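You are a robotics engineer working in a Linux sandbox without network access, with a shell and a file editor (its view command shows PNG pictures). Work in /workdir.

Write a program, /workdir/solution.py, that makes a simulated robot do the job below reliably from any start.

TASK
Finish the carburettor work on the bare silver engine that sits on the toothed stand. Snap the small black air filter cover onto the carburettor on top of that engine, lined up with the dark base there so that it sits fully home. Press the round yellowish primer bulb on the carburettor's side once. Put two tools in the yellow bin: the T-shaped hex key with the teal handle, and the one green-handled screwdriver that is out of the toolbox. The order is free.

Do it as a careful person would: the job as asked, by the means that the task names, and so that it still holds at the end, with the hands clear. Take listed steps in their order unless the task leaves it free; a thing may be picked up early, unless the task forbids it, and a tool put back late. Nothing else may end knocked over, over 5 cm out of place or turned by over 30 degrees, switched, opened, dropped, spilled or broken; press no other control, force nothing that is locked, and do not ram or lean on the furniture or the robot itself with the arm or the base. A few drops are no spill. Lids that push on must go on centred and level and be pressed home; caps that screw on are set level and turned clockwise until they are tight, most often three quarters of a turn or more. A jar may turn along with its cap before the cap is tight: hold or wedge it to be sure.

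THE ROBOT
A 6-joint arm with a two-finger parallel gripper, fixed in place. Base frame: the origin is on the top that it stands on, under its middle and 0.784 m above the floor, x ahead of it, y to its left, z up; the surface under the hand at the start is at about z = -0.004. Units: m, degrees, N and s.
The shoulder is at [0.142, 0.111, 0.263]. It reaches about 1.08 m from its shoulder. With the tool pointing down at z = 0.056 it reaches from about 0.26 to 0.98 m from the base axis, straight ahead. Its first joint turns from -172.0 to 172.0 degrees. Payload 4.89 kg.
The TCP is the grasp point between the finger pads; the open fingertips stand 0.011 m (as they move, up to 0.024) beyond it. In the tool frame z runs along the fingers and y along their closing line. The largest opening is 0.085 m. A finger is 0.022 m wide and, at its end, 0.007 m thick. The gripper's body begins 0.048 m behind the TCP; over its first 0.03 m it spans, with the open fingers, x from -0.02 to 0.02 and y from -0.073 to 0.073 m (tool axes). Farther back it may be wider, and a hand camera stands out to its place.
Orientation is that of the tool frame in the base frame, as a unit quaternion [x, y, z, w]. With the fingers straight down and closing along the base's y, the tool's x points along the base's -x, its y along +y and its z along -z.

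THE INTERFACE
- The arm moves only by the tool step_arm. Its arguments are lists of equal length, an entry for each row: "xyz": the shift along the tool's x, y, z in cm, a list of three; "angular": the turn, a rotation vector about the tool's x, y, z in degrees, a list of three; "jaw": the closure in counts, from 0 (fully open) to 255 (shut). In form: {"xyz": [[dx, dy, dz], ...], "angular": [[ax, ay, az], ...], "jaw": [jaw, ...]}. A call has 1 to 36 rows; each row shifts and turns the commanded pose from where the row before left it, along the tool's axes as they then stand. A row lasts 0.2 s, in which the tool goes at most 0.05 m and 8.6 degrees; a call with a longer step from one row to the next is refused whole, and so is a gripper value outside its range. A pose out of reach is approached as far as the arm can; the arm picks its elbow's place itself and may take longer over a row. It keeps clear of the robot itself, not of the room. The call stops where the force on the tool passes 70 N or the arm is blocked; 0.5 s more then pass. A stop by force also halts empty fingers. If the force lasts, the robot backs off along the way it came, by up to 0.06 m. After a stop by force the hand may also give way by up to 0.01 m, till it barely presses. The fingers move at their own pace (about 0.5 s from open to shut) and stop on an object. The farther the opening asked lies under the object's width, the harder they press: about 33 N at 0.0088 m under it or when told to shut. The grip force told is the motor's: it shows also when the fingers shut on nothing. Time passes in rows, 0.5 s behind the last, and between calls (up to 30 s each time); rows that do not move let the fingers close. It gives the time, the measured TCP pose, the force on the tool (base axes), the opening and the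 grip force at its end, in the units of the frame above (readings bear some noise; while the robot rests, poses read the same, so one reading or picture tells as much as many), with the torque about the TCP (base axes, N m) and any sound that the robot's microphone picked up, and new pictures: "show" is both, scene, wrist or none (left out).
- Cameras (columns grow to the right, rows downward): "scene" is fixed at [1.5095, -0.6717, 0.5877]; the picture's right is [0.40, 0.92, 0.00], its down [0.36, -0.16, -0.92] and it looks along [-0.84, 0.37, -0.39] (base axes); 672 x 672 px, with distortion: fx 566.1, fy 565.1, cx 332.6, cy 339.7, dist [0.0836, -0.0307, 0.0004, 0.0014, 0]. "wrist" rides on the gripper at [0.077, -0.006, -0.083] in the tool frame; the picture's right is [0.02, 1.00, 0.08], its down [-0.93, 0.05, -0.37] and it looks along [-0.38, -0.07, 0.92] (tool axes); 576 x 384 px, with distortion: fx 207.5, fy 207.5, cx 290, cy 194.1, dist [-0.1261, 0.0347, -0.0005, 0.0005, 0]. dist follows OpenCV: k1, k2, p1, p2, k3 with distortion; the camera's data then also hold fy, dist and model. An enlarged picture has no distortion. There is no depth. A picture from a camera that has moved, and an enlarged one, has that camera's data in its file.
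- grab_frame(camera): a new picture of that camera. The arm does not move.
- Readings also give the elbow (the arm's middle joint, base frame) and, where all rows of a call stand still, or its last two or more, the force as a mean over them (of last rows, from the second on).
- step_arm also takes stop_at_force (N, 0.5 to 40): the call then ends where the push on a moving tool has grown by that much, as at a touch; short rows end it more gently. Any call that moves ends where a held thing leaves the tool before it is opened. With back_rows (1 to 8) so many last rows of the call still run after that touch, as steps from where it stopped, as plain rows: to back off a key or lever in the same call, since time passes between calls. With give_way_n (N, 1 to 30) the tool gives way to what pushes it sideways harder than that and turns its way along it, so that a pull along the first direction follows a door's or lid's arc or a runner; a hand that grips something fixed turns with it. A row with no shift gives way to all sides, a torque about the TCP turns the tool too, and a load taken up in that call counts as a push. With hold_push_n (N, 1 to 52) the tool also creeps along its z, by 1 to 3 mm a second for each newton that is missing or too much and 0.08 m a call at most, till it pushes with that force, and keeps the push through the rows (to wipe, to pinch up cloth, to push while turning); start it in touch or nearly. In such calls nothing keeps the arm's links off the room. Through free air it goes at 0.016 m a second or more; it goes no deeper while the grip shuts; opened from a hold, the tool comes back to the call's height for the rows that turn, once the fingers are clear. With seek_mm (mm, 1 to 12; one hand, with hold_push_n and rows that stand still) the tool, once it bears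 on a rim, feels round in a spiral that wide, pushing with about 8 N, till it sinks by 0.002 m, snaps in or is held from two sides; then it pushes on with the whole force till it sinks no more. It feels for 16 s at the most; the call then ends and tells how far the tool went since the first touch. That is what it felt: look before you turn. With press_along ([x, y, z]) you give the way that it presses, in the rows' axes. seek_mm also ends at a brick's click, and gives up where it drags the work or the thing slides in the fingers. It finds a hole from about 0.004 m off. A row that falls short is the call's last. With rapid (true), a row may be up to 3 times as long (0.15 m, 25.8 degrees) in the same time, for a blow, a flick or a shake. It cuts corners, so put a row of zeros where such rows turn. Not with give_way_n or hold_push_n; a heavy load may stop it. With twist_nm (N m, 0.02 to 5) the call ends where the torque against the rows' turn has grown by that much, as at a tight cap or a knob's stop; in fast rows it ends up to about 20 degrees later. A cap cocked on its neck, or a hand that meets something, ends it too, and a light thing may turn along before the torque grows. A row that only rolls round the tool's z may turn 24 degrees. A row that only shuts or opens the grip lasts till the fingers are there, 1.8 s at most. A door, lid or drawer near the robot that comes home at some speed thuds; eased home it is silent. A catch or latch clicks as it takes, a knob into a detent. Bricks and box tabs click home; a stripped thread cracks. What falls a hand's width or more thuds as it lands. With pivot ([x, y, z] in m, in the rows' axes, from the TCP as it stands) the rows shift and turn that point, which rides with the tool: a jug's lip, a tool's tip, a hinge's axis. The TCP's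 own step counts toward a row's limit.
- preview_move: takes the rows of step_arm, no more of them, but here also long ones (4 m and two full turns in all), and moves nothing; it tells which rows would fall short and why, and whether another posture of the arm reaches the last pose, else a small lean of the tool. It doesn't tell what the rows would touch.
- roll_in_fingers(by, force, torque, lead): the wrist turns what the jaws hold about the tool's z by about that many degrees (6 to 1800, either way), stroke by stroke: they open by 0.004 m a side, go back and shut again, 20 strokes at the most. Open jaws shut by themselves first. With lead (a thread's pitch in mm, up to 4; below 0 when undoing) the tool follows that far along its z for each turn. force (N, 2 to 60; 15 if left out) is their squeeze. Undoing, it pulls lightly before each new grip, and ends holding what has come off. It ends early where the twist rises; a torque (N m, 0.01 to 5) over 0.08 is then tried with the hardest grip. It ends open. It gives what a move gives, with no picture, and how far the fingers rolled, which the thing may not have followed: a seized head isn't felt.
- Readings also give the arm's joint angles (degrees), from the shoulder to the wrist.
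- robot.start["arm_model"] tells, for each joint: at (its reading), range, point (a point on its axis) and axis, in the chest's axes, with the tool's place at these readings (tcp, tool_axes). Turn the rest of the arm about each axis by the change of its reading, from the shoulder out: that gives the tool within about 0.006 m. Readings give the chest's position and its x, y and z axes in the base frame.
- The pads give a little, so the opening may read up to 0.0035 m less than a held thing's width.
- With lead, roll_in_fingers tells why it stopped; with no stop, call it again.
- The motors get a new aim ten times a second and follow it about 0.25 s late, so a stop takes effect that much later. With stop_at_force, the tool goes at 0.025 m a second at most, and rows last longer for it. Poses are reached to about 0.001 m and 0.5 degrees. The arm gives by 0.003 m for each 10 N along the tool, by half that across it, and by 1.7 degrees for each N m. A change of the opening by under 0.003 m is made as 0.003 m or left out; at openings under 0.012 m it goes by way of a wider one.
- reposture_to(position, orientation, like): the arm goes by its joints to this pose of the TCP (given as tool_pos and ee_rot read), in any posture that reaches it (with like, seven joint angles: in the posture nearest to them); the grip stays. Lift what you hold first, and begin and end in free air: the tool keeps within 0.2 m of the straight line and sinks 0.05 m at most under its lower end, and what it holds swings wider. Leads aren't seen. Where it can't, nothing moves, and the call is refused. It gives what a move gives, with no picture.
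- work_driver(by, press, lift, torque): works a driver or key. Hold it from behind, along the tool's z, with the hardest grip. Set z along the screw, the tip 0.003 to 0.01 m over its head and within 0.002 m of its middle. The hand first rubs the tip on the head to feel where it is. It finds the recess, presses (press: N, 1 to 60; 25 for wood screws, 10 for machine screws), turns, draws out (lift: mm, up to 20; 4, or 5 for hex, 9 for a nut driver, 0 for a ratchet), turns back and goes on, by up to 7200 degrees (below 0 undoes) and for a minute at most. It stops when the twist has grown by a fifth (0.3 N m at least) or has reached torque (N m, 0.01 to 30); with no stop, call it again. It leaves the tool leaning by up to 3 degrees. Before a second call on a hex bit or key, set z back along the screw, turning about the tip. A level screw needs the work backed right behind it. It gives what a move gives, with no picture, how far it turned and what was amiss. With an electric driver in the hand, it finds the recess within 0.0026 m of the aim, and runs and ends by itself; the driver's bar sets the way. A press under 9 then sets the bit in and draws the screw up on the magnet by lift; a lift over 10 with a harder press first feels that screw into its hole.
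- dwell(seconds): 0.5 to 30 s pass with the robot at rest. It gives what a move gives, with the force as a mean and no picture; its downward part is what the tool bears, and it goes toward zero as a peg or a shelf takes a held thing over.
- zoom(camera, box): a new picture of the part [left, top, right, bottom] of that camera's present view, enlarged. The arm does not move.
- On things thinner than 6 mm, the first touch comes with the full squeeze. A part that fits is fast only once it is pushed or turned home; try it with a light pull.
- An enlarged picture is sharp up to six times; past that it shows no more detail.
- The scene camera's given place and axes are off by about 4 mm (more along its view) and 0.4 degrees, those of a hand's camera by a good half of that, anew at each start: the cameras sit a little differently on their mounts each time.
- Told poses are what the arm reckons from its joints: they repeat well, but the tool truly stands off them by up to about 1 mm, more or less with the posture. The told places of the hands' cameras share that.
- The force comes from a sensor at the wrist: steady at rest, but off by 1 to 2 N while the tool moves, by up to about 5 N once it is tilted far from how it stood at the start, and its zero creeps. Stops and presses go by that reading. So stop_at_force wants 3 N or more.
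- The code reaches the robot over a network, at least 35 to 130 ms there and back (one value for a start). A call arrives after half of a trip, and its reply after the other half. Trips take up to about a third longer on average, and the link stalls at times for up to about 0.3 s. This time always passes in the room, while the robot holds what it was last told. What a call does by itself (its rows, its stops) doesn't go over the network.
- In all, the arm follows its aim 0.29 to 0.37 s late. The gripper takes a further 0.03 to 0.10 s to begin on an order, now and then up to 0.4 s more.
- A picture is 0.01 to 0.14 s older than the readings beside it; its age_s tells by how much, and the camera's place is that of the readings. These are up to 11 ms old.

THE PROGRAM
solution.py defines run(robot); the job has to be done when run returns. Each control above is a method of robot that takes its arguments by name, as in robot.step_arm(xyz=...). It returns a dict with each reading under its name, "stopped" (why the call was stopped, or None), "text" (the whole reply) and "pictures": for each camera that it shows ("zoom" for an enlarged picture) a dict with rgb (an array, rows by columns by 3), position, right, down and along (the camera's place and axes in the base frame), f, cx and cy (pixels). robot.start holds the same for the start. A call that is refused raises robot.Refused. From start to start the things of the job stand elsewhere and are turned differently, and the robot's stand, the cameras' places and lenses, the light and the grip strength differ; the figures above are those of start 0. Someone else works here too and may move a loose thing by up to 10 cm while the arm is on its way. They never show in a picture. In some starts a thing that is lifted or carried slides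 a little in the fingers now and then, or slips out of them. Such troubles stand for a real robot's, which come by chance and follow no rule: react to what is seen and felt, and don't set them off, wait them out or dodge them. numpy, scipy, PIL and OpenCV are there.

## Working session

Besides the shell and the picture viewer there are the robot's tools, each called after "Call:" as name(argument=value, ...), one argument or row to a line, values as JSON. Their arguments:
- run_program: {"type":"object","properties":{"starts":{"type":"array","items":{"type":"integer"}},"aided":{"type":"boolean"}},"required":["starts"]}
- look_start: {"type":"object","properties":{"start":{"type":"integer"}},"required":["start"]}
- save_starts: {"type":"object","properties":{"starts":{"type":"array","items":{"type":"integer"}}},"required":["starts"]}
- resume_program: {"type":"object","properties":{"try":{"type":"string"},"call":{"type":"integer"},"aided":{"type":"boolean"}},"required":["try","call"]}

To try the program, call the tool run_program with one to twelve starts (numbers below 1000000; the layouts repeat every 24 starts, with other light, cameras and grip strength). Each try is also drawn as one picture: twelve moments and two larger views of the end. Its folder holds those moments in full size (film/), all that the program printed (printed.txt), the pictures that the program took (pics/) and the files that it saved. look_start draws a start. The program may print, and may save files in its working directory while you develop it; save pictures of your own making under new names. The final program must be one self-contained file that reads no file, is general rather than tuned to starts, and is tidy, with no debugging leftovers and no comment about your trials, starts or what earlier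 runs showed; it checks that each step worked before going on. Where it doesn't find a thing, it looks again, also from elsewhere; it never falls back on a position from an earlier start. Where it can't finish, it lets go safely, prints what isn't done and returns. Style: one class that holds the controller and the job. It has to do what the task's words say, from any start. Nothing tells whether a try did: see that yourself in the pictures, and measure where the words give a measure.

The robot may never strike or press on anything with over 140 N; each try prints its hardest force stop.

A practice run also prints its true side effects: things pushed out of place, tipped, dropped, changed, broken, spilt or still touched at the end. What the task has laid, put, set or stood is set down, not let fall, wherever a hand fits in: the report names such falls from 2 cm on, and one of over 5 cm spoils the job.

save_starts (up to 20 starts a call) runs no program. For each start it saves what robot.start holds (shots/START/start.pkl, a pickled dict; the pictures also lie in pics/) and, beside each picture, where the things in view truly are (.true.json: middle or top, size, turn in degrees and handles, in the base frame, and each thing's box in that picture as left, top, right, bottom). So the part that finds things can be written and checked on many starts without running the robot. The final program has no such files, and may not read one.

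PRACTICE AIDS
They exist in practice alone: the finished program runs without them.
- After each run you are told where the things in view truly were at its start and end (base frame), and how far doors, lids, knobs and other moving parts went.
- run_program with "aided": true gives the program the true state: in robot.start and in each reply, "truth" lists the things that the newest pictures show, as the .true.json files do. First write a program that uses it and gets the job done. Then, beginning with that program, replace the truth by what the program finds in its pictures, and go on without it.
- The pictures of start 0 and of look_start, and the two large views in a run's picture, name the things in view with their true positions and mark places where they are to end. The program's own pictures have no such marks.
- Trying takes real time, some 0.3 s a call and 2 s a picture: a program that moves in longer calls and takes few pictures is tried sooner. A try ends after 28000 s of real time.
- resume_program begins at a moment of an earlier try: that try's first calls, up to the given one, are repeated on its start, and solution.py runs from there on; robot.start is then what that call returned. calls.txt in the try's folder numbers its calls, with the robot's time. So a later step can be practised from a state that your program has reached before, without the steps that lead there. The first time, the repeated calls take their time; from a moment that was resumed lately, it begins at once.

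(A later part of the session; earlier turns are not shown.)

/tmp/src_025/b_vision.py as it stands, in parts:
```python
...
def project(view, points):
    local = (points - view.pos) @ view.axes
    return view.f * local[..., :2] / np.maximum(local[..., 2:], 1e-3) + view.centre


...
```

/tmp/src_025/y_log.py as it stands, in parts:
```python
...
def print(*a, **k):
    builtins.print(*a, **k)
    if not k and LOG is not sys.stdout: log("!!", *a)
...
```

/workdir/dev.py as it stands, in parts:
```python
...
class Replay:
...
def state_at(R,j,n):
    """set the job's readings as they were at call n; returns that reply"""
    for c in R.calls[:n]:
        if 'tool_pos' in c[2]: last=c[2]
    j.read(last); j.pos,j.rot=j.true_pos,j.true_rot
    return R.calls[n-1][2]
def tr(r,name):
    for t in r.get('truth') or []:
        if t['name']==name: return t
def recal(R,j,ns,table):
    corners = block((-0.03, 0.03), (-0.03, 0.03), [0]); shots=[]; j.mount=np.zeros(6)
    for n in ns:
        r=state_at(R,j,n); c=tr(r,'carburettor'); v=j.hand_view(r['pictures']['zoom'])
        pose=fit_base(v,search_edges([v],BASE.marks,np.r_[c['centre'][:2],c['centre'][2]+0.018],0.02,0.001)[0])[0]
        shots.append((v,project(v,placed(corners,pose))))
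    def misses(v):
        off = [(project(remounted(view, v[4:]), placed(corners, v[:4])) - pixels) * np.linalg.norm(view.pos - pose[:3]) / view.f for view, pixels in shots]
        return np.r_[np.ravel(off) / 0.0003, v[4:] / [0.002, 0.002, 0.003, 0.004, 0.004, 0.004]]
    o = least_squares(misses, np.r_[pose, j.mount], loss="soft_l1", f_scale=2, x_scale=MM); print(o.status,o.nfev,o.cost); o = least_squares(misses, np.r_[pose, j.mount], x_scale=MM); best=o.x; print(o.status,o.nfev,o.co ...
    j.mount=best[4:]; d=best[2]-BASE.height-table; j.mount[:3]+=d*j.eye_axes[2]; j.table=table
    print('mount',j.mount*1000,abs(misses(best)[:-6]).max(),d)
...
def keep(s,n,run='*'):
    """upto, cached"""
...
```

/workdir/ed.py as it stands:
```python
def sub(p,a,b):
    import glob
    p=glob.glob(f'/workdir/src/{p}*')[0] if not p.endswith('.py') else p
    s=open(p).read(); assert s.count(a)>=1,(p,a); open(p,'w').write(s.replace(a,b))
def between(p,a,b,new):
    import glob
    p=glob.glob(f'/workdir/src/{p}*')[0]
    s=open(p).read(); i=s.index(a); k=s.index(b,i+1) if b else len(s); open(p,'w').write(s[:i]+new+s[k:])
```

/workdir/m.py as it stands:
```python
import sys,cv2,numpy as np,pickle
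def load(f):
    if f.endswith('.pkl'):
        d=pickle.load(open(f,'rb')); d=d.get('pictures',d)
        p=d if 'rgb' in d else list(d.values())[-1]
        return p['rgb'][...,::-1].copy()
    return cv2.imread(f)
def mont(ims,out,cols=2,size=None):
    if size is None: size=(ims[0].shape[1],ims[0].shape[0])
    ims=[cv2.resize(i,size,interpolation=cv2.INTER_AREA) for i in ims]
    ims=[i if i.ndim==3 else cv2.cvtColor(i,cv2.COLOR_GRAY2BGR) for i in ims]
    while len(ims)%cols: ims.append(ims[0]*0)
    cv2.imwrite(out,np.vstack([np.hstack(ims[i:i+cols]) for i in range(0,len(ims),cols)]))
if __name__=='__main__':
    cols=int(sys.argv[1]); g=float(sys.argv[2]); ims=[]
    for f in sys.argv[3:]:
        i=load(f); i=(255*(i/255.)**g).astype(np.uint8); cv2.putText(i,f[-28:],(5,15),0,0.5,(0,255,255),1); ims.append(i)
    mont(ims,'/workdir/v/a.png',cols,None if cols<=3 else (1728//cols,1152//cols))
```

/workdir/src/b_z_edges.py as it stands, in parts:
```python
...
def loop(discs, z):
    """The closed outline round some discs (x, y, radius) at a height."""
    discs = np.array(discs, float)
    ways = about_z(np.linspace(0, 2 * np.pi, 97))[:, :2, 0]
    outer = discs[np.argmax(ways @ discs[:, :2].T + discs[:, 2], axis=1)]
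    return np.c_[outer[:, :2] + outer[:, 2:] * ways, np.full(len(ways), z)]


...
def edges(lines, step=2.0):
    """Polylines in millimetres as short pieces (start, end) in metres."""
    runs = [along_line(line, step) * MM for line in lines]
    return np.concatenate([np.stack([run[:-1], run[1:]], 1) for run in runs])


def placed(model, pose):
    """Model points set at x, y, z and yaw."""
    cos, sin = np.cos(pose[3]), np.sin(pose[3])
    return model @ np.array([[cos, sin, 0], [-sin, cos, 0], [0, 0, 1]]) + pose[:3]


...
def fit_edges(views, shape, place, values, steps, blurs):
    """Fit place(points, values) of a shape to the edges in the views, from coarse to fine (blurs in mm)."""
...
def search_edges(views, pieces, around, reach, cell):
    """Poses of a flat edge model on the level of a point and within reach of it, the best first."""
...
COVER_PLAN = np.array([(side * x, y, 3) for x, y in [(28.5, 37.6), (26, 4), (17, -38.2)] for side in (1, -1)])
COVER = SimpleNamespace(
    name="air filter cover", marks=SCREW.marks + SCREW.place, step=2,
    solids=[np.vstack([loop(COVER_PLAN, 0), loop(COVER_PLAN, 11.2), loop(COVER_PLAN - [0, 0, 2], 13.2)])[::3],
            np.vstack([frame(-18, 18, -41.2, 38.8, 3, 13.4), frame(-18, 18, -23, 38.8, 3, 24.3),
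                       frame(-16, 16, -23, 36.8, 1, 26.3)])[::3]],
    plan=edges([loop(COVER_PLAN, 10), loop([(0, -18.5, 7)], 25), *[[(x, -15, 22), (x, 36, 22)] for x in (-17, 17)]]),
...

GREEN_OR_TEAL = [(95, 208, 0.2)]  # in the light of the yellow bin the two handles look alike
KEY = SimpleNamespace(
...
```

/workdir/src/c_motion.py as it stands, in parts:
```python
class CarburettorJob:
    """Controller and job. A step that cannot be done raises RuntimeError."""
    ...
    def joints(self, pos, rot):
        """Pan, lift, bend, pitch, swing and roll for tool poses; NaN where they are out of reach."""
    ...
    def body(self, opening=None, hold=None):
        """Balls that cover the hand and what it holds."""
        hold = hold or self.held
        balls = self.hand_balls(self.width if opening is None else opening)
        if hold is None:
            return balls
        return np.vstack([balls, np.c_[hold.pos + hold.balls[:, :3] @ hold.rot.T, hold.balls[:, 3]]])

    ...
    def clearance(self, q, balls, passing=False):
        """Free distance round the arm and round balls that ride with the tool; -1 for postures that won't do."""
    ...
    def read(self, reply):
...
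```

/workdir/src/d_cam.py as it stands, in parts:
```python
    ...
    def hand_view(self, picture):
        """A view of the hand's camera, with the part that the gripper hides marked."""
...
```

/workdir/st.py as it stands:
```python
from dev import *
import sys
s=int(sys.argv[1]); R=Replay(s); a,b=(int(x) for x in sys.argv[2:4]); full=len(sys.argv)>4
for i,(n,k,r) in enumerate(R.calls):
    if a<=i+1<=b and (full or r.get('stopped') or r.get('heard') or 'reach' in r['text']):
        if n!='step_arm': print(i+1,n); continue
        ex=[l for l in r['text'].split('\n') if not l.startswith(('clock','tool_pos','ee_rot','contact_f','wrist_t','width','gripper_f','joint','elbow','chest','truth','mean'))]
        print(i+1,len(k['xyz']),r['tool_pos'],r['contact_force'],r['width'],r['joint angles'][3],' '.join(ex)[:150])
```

```bash
cd /workdir && python st.py 4 117 140 full | cut -c1-260; sed -n '/\[117\]/,/\[135\]/p' runs/028_start4/log.txt | cut -c1-120; python - <<'E'
from dev import *
R=Replay(4,'028'); j=CarburettorJob(R)
for n in (124,125,126,131):
    r=state_at(R,j,n); q=j.joints(j.pos,j.rot); print(n,r.get('joint angles'),np.degrees(q).round(0),j.clearance(q[None],j.body(),True))
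E
```

```text
117 36 [0.3672, -0.2716, 0.4308] [-0.4, 0.1, 0.0] 0.0 108.0 heard: thud stopped in row 18: the held thing left the tool; the commanded pose is now the measured one
118 2 [0.3666, -0.2716, 0.4609] [0.2, 0.3, -0.3] 0.0 103.6 
119 16 [0.3456, -0.2774, 0.204] [0.0, 0.3, 0.8] 0.0 132.4 
120 1 [0.3456, -0.2774, 0.2036] [0.1, 0.5, 0.4] 0.0847 132.5 
121 grab_frame
122 3 [0.3639, -0.3188, 0.1999] [-0.3, 1.0, 0.0] 0.0847 126.8 
123 grab_frame
124 zoom
125 32 [0.2278, -0.0249, 0.3066] [-0.1, 0.7, 0.3] 0.0847 139.4 out of reach, approached as far as the arm can: row 25 (row 25: the arm would meet the robot's body; short by 0.017 m and 6.0 degrees)
126 2 [0.2277, -0.0246, 0.3371] [-1.0, 0.9, 0.3] 0.0847 134.8 
127 22 [0.3456, -0.2777, 0.2031] [-0.4, 0.7, 0.0] 0.0847 132.4 
128 grab_frame
129 3 [0.3624, -0.3191, 0.199] [-0.1, 0.5, 0.1] 0.0847 126.9 
130 grab_frame
131 zoom
132 23 [0.2186, -0.081, 0.2506] [0.0, 0.2, 0.5] 0.0847 147.5 out of reach, approached as far as the arm can: row 17 (row 17: the arm would meet the robot's body; short by 0.017 m and 7.0 degrees)
133 2 [0.2185, -0.0808, 0.2802] [-0.1, 0.9, -0.5] 0.0847 143.2 
134 19 [0.3457, -0.2775, 0.2032] [-0.6, 0.5, 0.5] 0.0847 132.6 
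135 grab_frame
136 3 [0.3632, -0.3187, 0.2] [-0.1, 0.8, 0.1] 0.0847 127.0 
137 grab_frame
138 zoom
139 36 [0.3557, -0.0054, 0.4674] [-0.1, 1.2, 0.3] 0.0847 109.0 
140 10 [0.2386, 0.0009, 0.324] [0.3, 0.8, 0.3] 0.0847 136.6 out of reach, approached as far as the arm can: row 5 (row 5: the arm would meet the robot's body; short by 0.032 m and 3.0 degrees)
[117] !! Trying again: the air filter cover slipped out of the fingers.
[124] air filter cover [ 0.3374 -0.2731 -0.0071  4.4598] 0.4059 1
[124] air filter cover [ 0.42   -0.2292 -0.0071  4.2455] 0.4897 1
[124] air filter cover [ 0.2913 -0.2609 -0.0071  4.4493] 0.2385 1
[125] !! Trying again: stopped on the way: the arm fell short.
[131] air filter cover [ 0.3397 -0.2714 -0.0071  4.4352] 0.4402 1
[131] air filter cover [ 0.4208 -0.2282 -0.0071  4.2239] 0.4792 1
[131] air filter cover [ 0.2916 -0.2094 -0.0071  1.0471] 0.3074 1
[132] !! Trying again: stopped on the way: the arm fell short.
[138] air filter cover [ 0.3386 -0.2729 -0.0071  4.4595] 0.3889 1
[138] air filter cover [ 0.421  -0.2275 -0.0071  4.235 ] 0.4728 1
[138] air filter cover [ 0.2904 -0.2617 -0.0071  4.5399] 0.255 1
[140] !! Trying again: stopped on the way: the arm fell short.
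[146] air filter cover [ 0.338  -0.273  -0.0071  4.4397] 0.4264 1
[146] air filter cover [ 0.4209 -0.2273 -0.0071  4.2424] 0.466 1
[146] air filter cover [ 0.2885 -0.2589 -0.0071  1.374 ] 0.3264 1
[147] !! Trying again: stopped on the way: the arm fell short.
[152] air filter cover [ 0.338  -0.2758 -0.0071  4.4442] 0.4253 1
[152] air filter cover [ 0.4151 -0.2374 -0.0071  1.0846] 0.3723 1
[152] air filter cover [ 0.2872 -0.2611 -0.0071  1.4476] 0.261 1
[153] !! Trying again: stopped on the way: the arm fell short.
[159] air filter cover [ 0.338  -0.2734 -0.0071  4.4254] 0.4209 1
[159] air filter cover [ 0.4145 -0.2359 -0.0071  1.06  ] 0.2991 1
[159] air filter cover [ 0.2884 -0.2592 -0.0071  1.3948] 0.278 1
[160] !! Trying again: stopped on the way: the arm fell short.
[166] air filter cover [ 0.3369 -0.2746 -0.0071  4.4159] 0.3624 1
[166] air filter cover [ 0.4212 -0.2275 -0.0071  4.2566] 0.4691 1
[166] air filter cover [ 0.2896 -0.2619 -0.0071  4.4868] 0.2616 1
[167] !! Trying again: stopped on the way: the arm fell short.
[173] air filter cover [ 0.3403 -0.2713 -0.0071  4.4424] 0.4341 1
[173] air filter cover [ 0.4363 -0.2244 -0.0071  2.5944] 0.3738 1
[173] air filter cover [ 0.2957 -0.2101 -0.0071  1.1084] 0.2554 1
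[174] !! Trying again: stopped on the way: the arm fell short.
[180] air filter cover [ 0.3376 -0.2723 -0.0071  4.453 ] 0.419 1
[180] air filter cover [ 0.288  -0.2587 -0.0071  1.3876] 0.3064 1
[180] air filter cover [ 0.4363 -0.2213 -0.0071  2.5845] 0.3123 1
[181] !! Trying again: stopped on the way: the arm fell short.
[187] air filter cover [ 0.338  -0.2708 -0.0071  4.4363] 0.4173 1
[187] air filter cover [ 0.4388 -0.2215 -0.0071  2.5548] 0.3316 1
[187] air filter cover [ 0.2964 -0.2107 -0.0071  1.1239] 0.2878 1
[188] !! Trying again: stopped on the way: the arm fell short.
[193] air filter cover [ 0.3394 -0.2714 -0.0071  4.4249] 0.4253 1
[193] air filter cover [ 0.4205 -0.2283 -0.0071  4.2316] 0.4993 1
[193] air filter cover [ 0.2858 -0.2081 -0.0071  0.9801] 0.317 1
[194] !! Trying again: stopped on the way: the arm fell short.
[200] air filter cover [ 0.3389 -0.2729 -0.0071  4.4488] 0.4037 1
[200] air filter cover [ 0.4202 -0.229  -0.0071  4.2333] 0.5046 1
[200] air filter cover [ 0.296  -0.2122 -0.0071  1.1443] 0.2596 1
[201] !! Trying again: stopped on the way: the arm fell short.
[207] air filter cover [ 0.3368 -0.2751 -0.0071  4.4441] 0.4229 1
[207] air filter cover [ 0.4207 -0.228  -0.0071  4.242 ] 0.4413 1
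[207] air filter cover [ 0.2884 -0.2616 -0.0071  4.4681] 0.234 1
[208] !! Trying again: stopped on the way: the arm fell short.
[214] air filter cover [ 0.3387 -0.2719 -0.0071  4.4364] 0.4172 1
[214] air filter cover [ 0.4202 -0.2293 -0.0071  4.2437] 0.4841 1
[214] air filter cover [ 0.3026 -0.2129 -0.0071  1.1958] 0.2614 1
[215] !! Trying again: stopped on the way: the arm fell short.
[221] air filter cover [ 0.3385 -0.2744 -0.0071  4.441 ] 0.4425 1
[221] air filter cover [ 0.4212 -0.227  -0.0071  4.2273] 0.424 1
[221] air filter cover [ 0.3    -0.2631 -0.0071  1.4197] 0.2052 1
[222] !! Trying again: stopped on the way: the arm fell short.
[228] air filter cover [ 0.3388 -0.2744 -0.0071  4.4498] 0.4031 1
[228] air filter cover [ 0.2862 -0.26   -0.0071  4.3155] 0.2963 1
[228] air filter cover [ 0.4158 -0.2365 -0.0071  1.0785] 0.3647 1
[229] !! Trying again: stopped on the way: the arm fell short.
124 None [-64.  88. 127.  -0.  -0.  96.] [0.04]
125 [-60.8, -62.9, 0.0, 139.4, 76.6, 89.9, -25.1] [-61. 153. 139.   0.   0. -25.] [0.04]
126 [-60.8, -61.3, 0.0, 134.8, 73.6, 89.9, -25.0] [-61. 151. 135.   0.   0. -25.] [0.04]
131 None [-64.  88. 127.  -0.   0.  96.] [0.04]
```

```bash
cd /workdir && grep -c "no longer" runs/0{18,19,20,21,25,27}*/printed.txt | grep -v ":0"; cat > mv.py <<'E'
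from dev import *
import re,sys
for f in sorted(glob.glob(f'runs/{sys.argv[1]}_start*/rec.pkl')):
    run,s=re.findall(r'(\d+)_start(\d+)',f)[0]
    R=Replay(s,run); j=CarburettorJob(R); last={}; near={}; o=[]
    for i,(n,k,r) in enumerate([('start',{},R.start)]+R.calls):
        if 'tool_pos' in r:
            j.read(r)
            for nm,c in last.items(): near[nm]=min(near.get(nm,9),np.linalg.norm(c-j.true_pos))
        if n=='step_arm': continue
        for t in r.get('truth') or []:
            nm=t['name']; c=np.array(t.get('centre',[0,0,0]))
            if nm in ('spark plug boot','ignition lead'): continue
            if nm in last and np.linalg.norm(last[nm]-c)>0.012 and near.get(nm,9)>(0.16 if nm=='parts bin' else 0.06): o.append(f'{nm}@{i} {(c-last[nm]).round(3)} {near.get(nm,9):.2f}')
            last[nm]=c; near[nm]=np.linalg.norm(c-j.true_pos)
    if o: print(run,s,o[:4])
E
python mv.py '01[89]'; python mv.py '02[01578]'
```

```text
runs/020_start13/printed.txt:3
runs/020_start14/printed.txt:2
runs/020_start9/printed.txt:1
runs/021_start20/printed.txt:1
runs/021_start21/printed.txt:1
runs/025_start23/printed.txt:1
runs/025_start35/printed.txt:4
020 13 ['four millimetre tee hex key@71 [-0.553  0.     0.135] 0.07', 'four millimetre tee hex key@73 [0.097 0.159 0.226] 0.07', 'four millimetre tee hex key@75 [-0.044  0.009  0.   ] 0.07', 'four millimetre tee hex key@78 [-0.052 -0.168 -0.226] 0.07']
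025 23 ['four millimetre tee hex key@159 [0.029 0.025 0.   ] 0.15']
025 26 ['four millimetre tee hex key@193 [ 0.134 -0.077  0.   ] 0.14', 'short green screwdriver@193 [ 0.135 -0.077  0.   ] 0.13']
025 35 ['four millimetre tee hex key@191 [ 0.155 -0.01   0.   ] 0.14', 'short green screwdriver@191 [ 0.156 -0.009  0.   ] 0.12']
025 45 ['four millimetre tee hex key@182 [ 0.096 -0.149  0.   ] 0.14', 'short green screwdriver@182 [ 0.096 -0.149  0.   ] 0.14']
027 11 ['four millimetre tee hex key@195 [0.164 0.002 0.   ] 0.12', 'short green screwdriver@195 [0.164 0.004 0.   ] 0.12']
027 18 ['four millimetre tee hex key@78 [-0.042  0.237  0.   ] 0.08']
027 22 ['four millimetre tee hex key@184 [ 0.156 -0.171  0.   ] 0.15', 'short green screwdriver@184 [ 0.156 -0.175  0.   ] 0.13']
027 23 ['four millimetre tee hex key@177 [ 0.157 -0.129  0.   ] 0.16', 'short green screwdriver@177 [ 0.158 -0.13   0.   ] 0.16']
028 14 ['slotted cylinder cover@136 [-0.002 -0.02   0.   ] 0.11']
028 35 ['stop switch wire@128 [ 0.    -0.003  0.014] 0.07']
```

```bash
cd /workdir && cat > t.py <<'E'
from dev import *
ims=[]; S=[]
for s,run in ((14,'028'),(12,'028'),(35,'025'),(4,'028')):
    R=Replay(s,run); j=keep(s,55,run); last=None; cnt=0
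    for i,(n,k,r) in enumerate(R.calls):
        if 'tool_pos' in r: j.read(r)
        t=tr(r,'air filter cover')
        if n in('zoom','grab_frame') and t and t['tilt']>100:
            P=r['pictures']; 
            if 'scene' in P: continue
            v=j.hand_view(list(P.values())[0]); c=np.array(t['centre']); px=project(v,c)
            if (px<20).any() or (px>np.array(v.rgb.shape[1::-1])-20).any(): continue
            S.append((s,run,i+1,n,v,t,j.table))
            if (last is None or np.linalg.norm(v.pos-last)>0.06) and cnt<5 and (n=='zoom' or s in (12,4)):
                last=v.pos; cnt+=1; h=0.07*v.f/np.linalg.norm(c-v.pos)
                M=np.array([[150/h,0,150-150/h*px[0]],[0,150/h,150-150/h*px[1]]]); im=cv2.warpAffine(v.rgb[...,::-1],M,(300,300)); im=(255*(im/255)**0.7).astype(np.uint8)
                cv2.putText(im,f'{s} {i+1} {n}',(3,12),0,0.45,(0,255,255)); ims.append(im)
pickle.dump(S,open('/tmp/flipped.pkl','wb')); print(len(S))
mont(ims,'v/a.png',5)
E
python t.py
```

```text
DIVERGED at 46 step_arm step_arm
DIVERGED at 44 step_arm step_arm
DIVERGED at 48 step_arm step_arm
180
```

View /workdir/v/a.png

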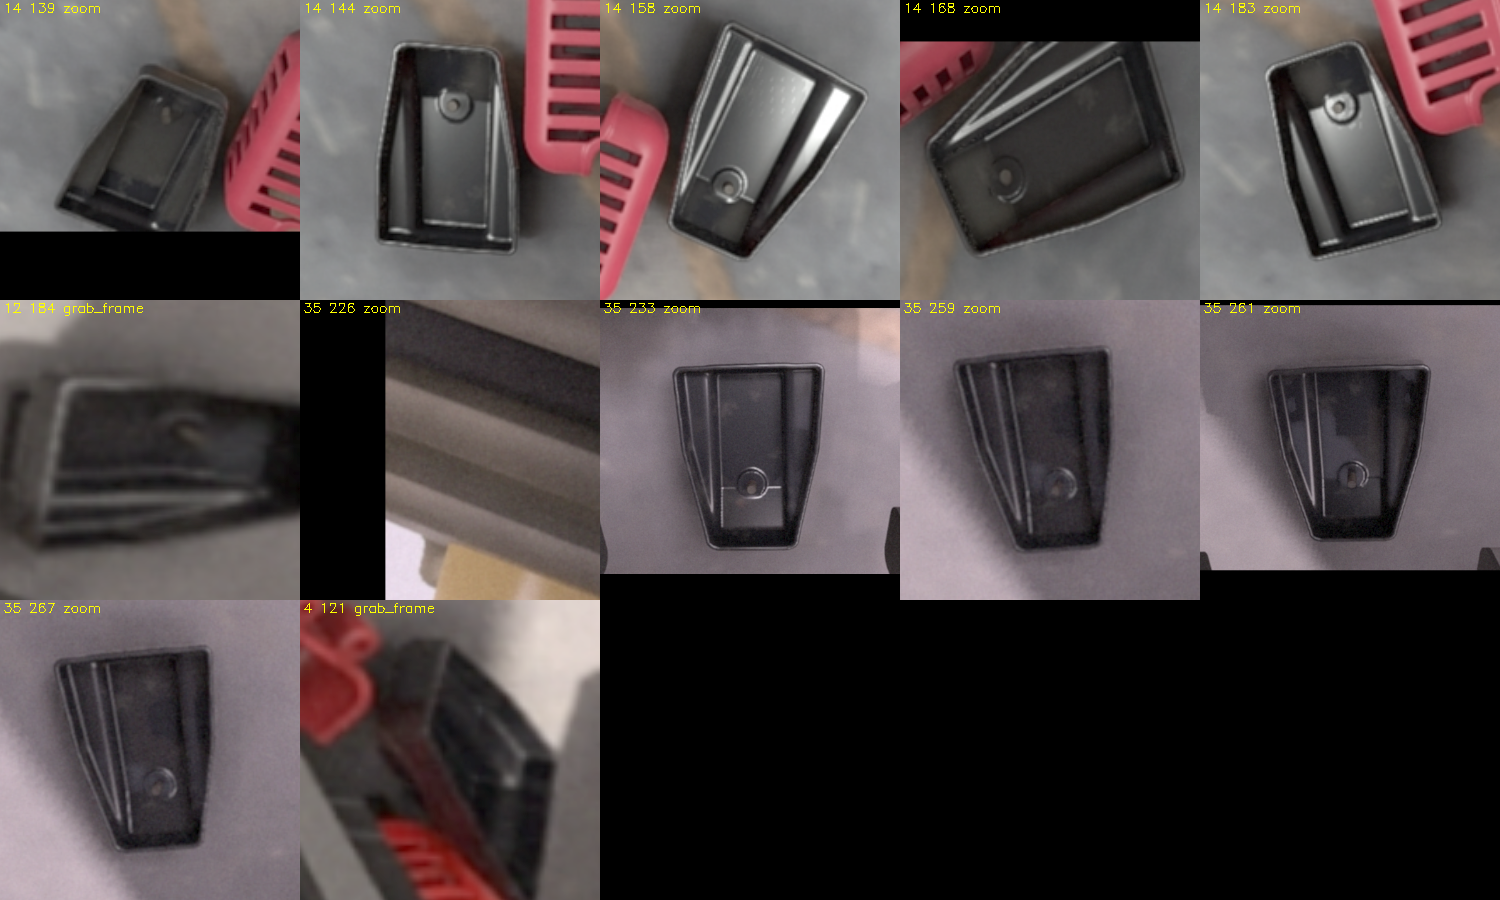

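```bash
cd /workdir && cat > t.py <<'E'
from ed import *
sub('b_z','''GREEN_OR_TEAL =''','''UPTURNED = SimpleNamespace(**{**vars(COVER), "solids": [solid * [1, 1, -1] + [0, 0, 26.3] for solid in COVER.solids],
                              "marks": edges([loop([(0, -17.9, 7)], 4)], 1), "top": (0, 4, 4)})

GREEN_OR_TEAL =''')
E
python t.py; cat > t.py <<'E'
from dev import *
import re
S=[x for x in pickle.load(open('/tmp/flipped.pkl','rb')) if x[3]=='zoom']
S=S[:8]+S[8:-8:6]+S[-8:]
for f in sorted(glob.glob('runs/02[057]_start*/rec.pkl'))+sorted(glob.glob('runs/01[89]_start*/rec.pkl')):
    run,s=re.findall(r'(\d+)_start(\d+)',f)[0]
    R=Replay(s,run); j=CarburettorJob(R); L=open(f.replace('rec.pkl','log.txt')).read() if os.path.exists(f.replace('rec.pkl','log.txt')) else open(f.replace('rec.pkl','printed.txt')).read()
    m=re.search(r'mount \[([^\]]*)\]',L); tb=re.search(r'table (\S+) (\S+)',L)
    if not tb: continue
    j.mount=np.array(m[1].split(),float)/1000; j.table=float(tb[2]); j.mount[:3]+=(float(tb[1])-j.table)*j.eye_axes[2]; c=0
    for i,(n,k,r) in enumerate(R.calls):
        if 'tool_pos' in r: j.read(r)
        t=tr(r,'air filter cover')
        if n=='zoom' and t and t['tilt']<5 and t['centre'][2]<0.03 and c<2:
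            v=j.hand_view(r['pictures']['zoom']); px=project(v,np.array(t['centre']))/v.rgb.shape[1::-1]
            if abs(px-0.5).max()<0.25: S.append((s,run,i+1,n,v,t,j.table)); c+=1
pickle.dump(S,open('/tmp/covers.pkl','wb'))
E
python t.py; cat > t2.py <<'E'
from dev import *
S=pickle.load(open('/tmp/covers.pkl','rb'))
for s,run,n,_,v,t,table in S:
    spot=np.r_[t['centre'][:2],table]; g=search_edges([v],COVER.plan,spot,0.03,0.0014)
    if not g: continue
    o=f'{s} {n} tilt {t["tilt"]} d {np.linalg.norm(v.pos-spot):.2f}'
    for K in (COVER,UPTURNED):
        val,m=fit_edges([v],K,lambda p,u:placed(p,np.insert(u,2,table)),g[0][[0,1,3]],[1,1,20],[2.5,1.2,0.6] if K is UPTURNED else [1.2,0.6])
        o+=f' | {m:.2f} {((val[:2]-spot[:2])*1000).round(0)} {(np.degrees(val[2])-t["yaw"]+90)%360-90:.0f}'
    print(o)
E
python t2.py
```

```text
14 139 tilt 180 d 0.34 | 0.73 [-7. -1.] 178 | 0.80 [-4.  0.] 179
14 144 tilt 180 d 0.30 | 0.74 [-1.  3.] 181 | 1.12 [-2. -1.] 180
14 158 tilt 180 d 0.30 | 0.85 [4. 2.] 178 | 0.92 [ 1. -2.] 180
14 168 tilt 180 d 0.29 | 1.04 [ 0. -2.] 180 | 1.21 [-0. -1.] 180
14 183 tilt 180 d 0.30 | 1.05 [0. 4.] 180 | 1.09 [-1. -1.] 180
14 201 tilt 180 d 0.32 | 0.64 [-1. -8.] 180 | 0.78 [-2. -6.] 179
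14 206 tilt 180 d 0.30 | 0.90 [-2. -5.] 180 | 0.89 [-1. -1.] 180
14 230 tilt 180 d 0.30 | 0.92 [-2. -6.] 180 | 0.85 [ 0. -3.] 179
14 253 tilt 180 d 0.30 | 0.82 [-4. -4.] 180 | 0.87 [-1. -2.] 181
14 311 tilt 180 d 0.19 | 0.64 [ 6. -2.] 180 | 0.97 [ 1. -1.] 179
14 339 tilt 180 d 0.19 | 0.71 [ 6. -3.] 180 | 0.91 [ 1. -1.] 179
14 367 tilt 180 d 0.19 | 0.71 [ 6. -3.] 180 | 0.92 [ 1. -1.] 178
14 394 tilt 180 d 0.19 | 0.73 [ 6. -2.] 177 | 0.95 [ 1. -1.] 178
14 425 tilt 180 d 0.35 | 0.47 [  5. -13.] 185 | 0.61 [-1. -7.] 182
14 454 tilt 180 d 0.19 | 0.64 [ 6. -3.] 180 | 0.98 [ 1. -1.] 178
35 226 tilt 180 d 0.36 | 0.36 [-9.  6.] 187 | 0.38 [-14.  14.] 195
35 259 tilt 180 d 0.30 | 1.07 [ 1. -4.] 180 | 0.87 [1. 1.] 180
35 261 tilt 180 d 0.19 | 0.78 [ 7. -2.] 179 | 0.85 [2. 0.] 180
35 267 tilt 180 d 0.30 | 1.07 [ 1. -4.] 180 | 0.87 [1. 1.] 180
35 269 tilt 180 d 0.19 | 0.79 [ 7. -2.] 179 | 0.87 [2. 0.] 180
35 275 tilt 180 d 0.30 | 1.09 [ 1. -4.] 180 | 0.87 [1. 1.] 180
35 277 tilt 180 d 0.19 | 0.79 [ 7. -2.] 179 | 0.82 [1. 1.] 179
35 283 tilt 180 d 0.30 | 1.08 [ 1. -4.] 180 | 0.87 [1. 1.] 180
35 285 tilt 180 d 0.19 | 0.82 [ 7. -2.] 179 | 0.87 [2. 0.] 180
11 219 tilt 0 d 0.30 | 1.34 [0. 0.] -0 | 0.76 [ 2. -5.] 0
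11 221 tilt 0 d 0.20 | 1.34 [ 1. -0.] -0 | 0.92 [ 5. -2.] 1
12 119 tilt 0 d 0.31 | 1.13 [ 1. -0.] -0 | 0.89 [3. 3.] 1
12 122 tilt 0 d 0.20 | 1.16 [-1. -1.] 0 | 0.61 [2. 5.] -1
13 154 tilt 0 d 0.30 | 1.15 [ 1. -0.] -0 | 0.40 [2. 2.] -5
13 156 tilt 0 d 0.17 | 1.06 [1. 1.] 1 | 0.59 [-1.  4.] -1
14 124 tilt 0 d 0.30 | 1.23 [ 1. -0.] 0 | 0.73 [-4.  3.] -1
14 126 tilt 0 d 0.20 | 1.30 [ 2. -0.] 0 | 0.81 [ 6. -3.] 1
15 131 tilt 0 d 0.30 | 1.30 [ 0. -0.] -0 | 0.72 [6. 2.] -1
15 134 tilt 0 d 0.19 | 1.21 [-1. -1.] -0 | 0.61 [6. 5.] -1
16 120 tilt 0 d 0.30 | 1.22 [-1.  1.] -0 | 0.75 [-1.  5.] -2
16 122 tilt 0 d 0.19 | 1.18 [1. 1.] -0 | 0.71 [-8.  3.] -1
9 141 tilt 0 d 0.31 | 1.25 [-0. -0.] 0 | 0.57 [ 2. -5.] 2
9 144 tilt 0 d 0.19 | 1.31 [ 1. -0.] 0 | 0.93 [ 5. -2.] 1
10 124 tilt 0 d 0.30 | 1.10 [-1.  1.] 2 | 0.70 [ 5. -2.] -1
10 126 tilt 0 d 0.18 | 0.94 [-2.  0.] 1 | 0.46 [9. 2.] -5
18 129 tilt 0 d 0.30 | 1.37 [-0. -0.] 0 | 0.65 [3. 2.] -5
18 132 tilt 0 d 0.19 | 1.02 [0. 0.] 0 | 0.66 [9. 0.] 1
23 69 tilt 0 d 0.31 | 1.09 [ 0. -1.] 1 | 0.60 [-2. -4.] 2
23 236 tilt 0 d 0.31 | 1.26 [ 0. -2.] 0 | 0.77 [-3.  3.] 0
26 79 tilt 0 d 0.30 | 1.22 [-1. -1.] -0 | 0.50 [ 5. -0.] 8
26 200 tilt 0 d 0.30 | 1.35 [-0. -0.] -0 | 0.74 [ 1. -5.] 0
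35 80 tilt 0 d 0.30 | 1.16 [ 1. -1.] -1 | 0.53 [ 6. -6.] 1
35 198 tilt 0 d 0.30 | 1.24 [1. 0.] 0 | 0.78 [ 2. -5.] -0
45 72 tilt 0 d 0.30 | 1.18 [-0. -0.] 0 | 0.81 [-6. -3.] 0
45 189 tilt 0 d 0.30 | 1.25 [-0.  1.] -0 | 0.54 [-3.  2.] 13
46 79 tilt 0 d 0.30 | 1.20 [-0.  1.] 1 | 0.68 [-6. -1.] 3
46 209 tilt 0 d 0.30 | 1.28 [-1.  1.] 1 | 0.90 [-4.  2.] 1
11 80 tilt 0 d 0.31 | 1.21 [ 0. -1.] -0 | 0.58 [ 3. -6.] 1
11 202 tilt 0 d 0.31 | 1.32 [ 0. -0.] -0 | 0.76 [ 2. -5.] 0
18 160 tilt 0 d 0.31 | 1.31 [-1. -1.] 0 | 0.77 [3. 1.] -1
18 163 tilt 0 d 0.20 | 1.03 [-0. -0.] 0 | 0.72 [8. 0.] 1
22 73 tilt 0 d 0.30 | 1.37 [1. 1.] 1 | 0.58 [1. 3.] 3
22 191 tilt 0 d 0.30 | 1.25 [0. 2.] 1 | 0.55 [-2.  2.] 13
23 69 tilt 0 d 0.31 | 1.09 [ 1. -1.] 1 | 0.57 [-2. -4.] 2
23 184 tilt 0 d 0.31 | 1.27 [-0. -2.] 0 | 0.71 [-3.  3.] 0
0 188 tilt 0 d 0.31 | 1.18 [0. 1.] -0 | 0.61 [-4. -0.] 6
0 190 tilt 0 d 0.21 | 1.34 [-0.  1.] -0 | 0.84 [-4. -0.] -1
1 125 tilt 0 d 0.30 | 1.27 [-0.  1.] 1 | 0.76 [ 1. -2.] -5
1 127 tilt 0 d 0.19 | 1.27 [1. 0.] 1 | 0.70 [-7.  1.] 0
2 235 tilt 0 d 0.30 | 1.15 [ 0. -1.] -0 | 0.74 [-5. -2.] 0
2 238 tilt 0 d 0.21 | 1.44 [0. 0.] 0 | 0.81 [-1. -1.] 1
3 122 tilt 0 d 0.30 | 1.18 [-0. -0.] 1 | 0.82 [1. 6.] 2
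3 124 tilt 0 d 0.19 | 1.26 [-1. -1.] 1 | 0.77 [5. 0.] 0
4 167 tilt 0 d 0.30 | 1.18 [-1.  1.] -0 | 0.51 [ 5. -5.] 1
4 169 tilt 0 d 0.18 | 1.26 [1. 0.] 0 | 0.65 [-8.  3.] -0
5 131 tilt 0 d 0.30 | 1.07 [-0.  0.] 1 | 0.77 [-2.  7.] 1
5 133 tilt 0 d 0.19 | 1.31 [-1. -1.] 0 | 0.63 [4. 0.] 0
0 128 tilt 0 d 0.31 | 1.04 [ 1. -0.] 0 | 0.60 [ 1. -5.] 1
0 131 tilt 0 d 0.21 | 1.35 [0. 1.] 0 | 0.76 [-4. -1.] -3
2 192 tilt 0 d 0.30 | 1.14 [ 0. -1.] 0 | 0.57 [ 1. -2.] -1
2 195 tilt 0 d 0.21 | 1.42 [0. 0.] 0 | 0.82 [-1. -1.] 1
4 124 tilt 0 d 0.30 | 1.22 [-1.  0.] 1 | 0.85 [-5. -5.] 0
4 131 tilt 0 d 0.19 | 1.27 [1. 0.] 0 | 0.55 [-7.  1.] -4
6 119 tilt 0 d 0.30 | 1.07 [ 1. -0.] -0 | 0.76 [-5. -2.] 1
6 121 tilt 0 d 0.18 | 1.19 [2. 0.] 0 | 0.67 [-3.  3.] -0
7 126 tilt 0 d 0.30 | 1.21 [-1.  1.] 0 | 0.57 [-1.  6.] -2
7 129 tilt 0 d 0.19 | 1.20 [0. 0.] 1 | 0.67 [-5.  4.] 0
8 129 tilt 0 d 0.30 | 1.32 [0. 2.] -1 | 0.71 [ 2. -4.] -0
8 132 tilt 0 d 0.18 | 0.98 [1. 2.] -0 | 0.67 [ 7. 10.] -1
```

```bash
cd /workdir && cat > t2.py <<'E'
from dev import *
S=pickle.load(open('/tmp/covers.pkl','rb'))
S=[x for x in S if x[2] not in (226,425,139,201,367,394,454,275,277,283,285)]
S=S[:12]+S[12::2]
V={}
V['rim']=SimpleNamespace(solids=[],marks=edges([loop(COVER_PLAN,26.3),loop([(0,-17.9,7)],3)]))
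V['rim-1']=SimpleNamespace(solids=[],marks=edges([loop(COVER_PLAN-[0,0,1],26.3),loop([(0,-17.9,7)],3)]))
V['floor']=SimpleNamespace(solids=[],marks=edges([loop(COVER_PLAN-[0,0,0.7],26.3),loop([(0,-17.9,7)],3),[(-15,-20,2),(-15,35,2),(15,35,2),(15,-20,2)]]))
for s,run,n,_,v,t,table in S:
    spot=np.r_[t['centre'][:2],table]; g=search_edges([v],COVER.plan,spot,0.03,0.0014)
    o=f'{s} {n} tilt {t["tilt"]} d {np.linalg.norm(v.pos-spot):.2f}'
    for K in (COVER,*V.values()):
        val,m=fit_edges([v],K,lambda p,u:placed(p,np.insert(u,2,table)),g[0][[0,1,3]],[1,1,20],[2.5,1.2,0.6] if K is not COVER else [1.2,0.6])
        o+=f' | {m:.2f} {np.linalg.norm(val[:2]-spot[:2])*1000:.0f}'
    print(o)
E
python t2.py
```

```text
14 144 tilt 180 d 0.30 | 0.74 3 | 1.13 2 | 1.30 1 | 1.15 1
14 158 tilt 180 d 0.30 | 0.85 4 | 1.12 3 | 1.24 1 | 1.18 2
14 168 tilt 180 d 0.29 | 1.04 2 | 1.29 1 | 1.27 1 | 1.11 2
14 183 tilt 180 d 0.30 | 1.05 4 | 1.14 1 | 1.36 1 | 1.26 1
14 206 tilt 180 d 0.30 | 0.90 6 | 1.11 2 | 1.19 1 | 1.05 2
14 230 tilt 180 d 0.30 | 0.92 6 | 1.11 2 | 1.17 1 | 1.03 2
14 253 tilt 180 d 0.30 | 0.82 6 | 1.11 2 | 1.22 1 | 1.03 2
14 311 tilt 180 d 0.19 | 0.64 7 | 1.06 0 | 1.33 1 | 1.04 1
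14 339 tilt 180 d 0.19 | 0.71 6 | 1.08 1 | 1.34 1 | 0.71 10
35 259 tilt 180 d 0.30 | 1.07 4 | 1.00 1 | 1.32 1 | 1.05 1
35 261 tilt 180 d 0.19 | 0.78 8 | 1.09 2 | 1.53 1 | 1.25 1
35 267 tilt 180 d 0.30 | 1.07 4 | 0.99 1 | 1.30 0 | 1.06 1
35 269 tilt 180 d 0.19 | 0.79 8 | 1.08 2 | 1.54 1 | 1.29 1
11 221 tilt 0 d 0.20 | 1.34 1 | 0.92 5 | 1.04 3 | 0.61 2
12 122 tilt 0 d 0.20 | 1.16 2 | 0.90 8 | 1.02 7 | 0.76 7
13 156 tilt 0 d 0.17 | 1.06 1 | 0.78 10 | 0.96 8 | 0.63 8
14 126 tilt 0 d 0.20 | 1.30 2 | 0.86 11 | 1.12 3 | 0.71 3
15 134 tilt 0 d 0.19 | 1.21 1 | 0.81 8 | 1.03 7 | 0.71 7
16 122 tilt 0 d 0.19 | 1.18 2 | 0.95 9 | 0.87 9 | 0.71 8
9 144 tilt 0 d 0.19 | 1.31 1 | 0.94 9 | 1.16 2 | 0.77 2
10 126 tilt 0 d 0.18 | 0.94 2 | 0.86 9 | 0.85 9 | 0.50 4
18 132 tilt 0 d 0.19 | 1.02 0 | 0.87 8 | 0.96 8 | 0.67 8
23 236 tilt 0 d 0.31 | 1.26 2 | 0.82 4 | 1.07 3 | 0.76 3
26 200 tilt 0 d 0.30 | 1.35 1 | 0.87 5 | 1.25 4 | 0.86 4
35 198 tilt 0 d 0.30 | 1.24 1 | 0.85 9 | 1.22 5 | 0.78 5
45 189 tilt 0 d 0.30 | 1.25 1 | 0.52 1 | 1.09 4 | 0.50 5
46 209 tilt 0 d 0.30 | 1.28 1 | 0.88 2 | 1.01 2 | 0.58 2
11 202 tilt 0 d 0.31 | 1.32 0 | 0.92 5 | 1.19 4 | 0.89 4
18 163 tilt 0 d 0.20 | 1.03 0 | 0.96 8 | 0.93 8 | 0.70 7
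22 191 tilt 0 d 0.30 | 1.25 2 | 0.53 7 | 0.56 5 | 0.56 6
23 184 tilt 0 d 0.31 | 1.27 2 | 0.81 4 | 1.07 3 | 0.78 3
0 190 tilt 0 d 0.21 | 1.34 1 | 0.79 2 | 0.82 4 | 0.49 3
1 127 tilt 0 d 0.19 | 1.27 1 | 0.79 7 | 0.91 6 | 0.41 5
2 238 tilt 0 d 0.21 | 1.44 0 | 0.97 2 | 0.97 2 | 0.75 2
3 124 tilt 0 d 0.19 | 1.26 1 | 0.74 8 | 0.95 6 | 0.71 7
4 169 tilt 0 d 0.18 | 1.26 1 | 0.79 8 | 0.92 7 | 0.65 7
5 133 tilt 0 d 0.19 | 1.31 1 | 0.73 7 | 0.94 6 | 0.67 7
0 131 tilt 0 d 0.21 | 1.35 1 | 0.88 2 | 0.69 2 | 0.64 2
2 195 tilt 0 d 0.21 | 1.42 0 | 1.01 2 | 0.98 1 | 0.65 2
4 131 tilt 0 d 0.19 | 1.27 1 | 0.82 7 | 0.86 6 | 0.72 6
6 121 tilt 0 d 0.18 | 1.19 2 | 0.76 7 | 0.90 6 | 0.64 7
7 129 tilt 0 d 0.19 | 1.20 0 | 0.83 9 | 0.98 8 | 0.71 8
8 132 tilt 0 d 0.18 | 0.98 2 | 0.44 4 | 0.46 4 | 0.40 4
```

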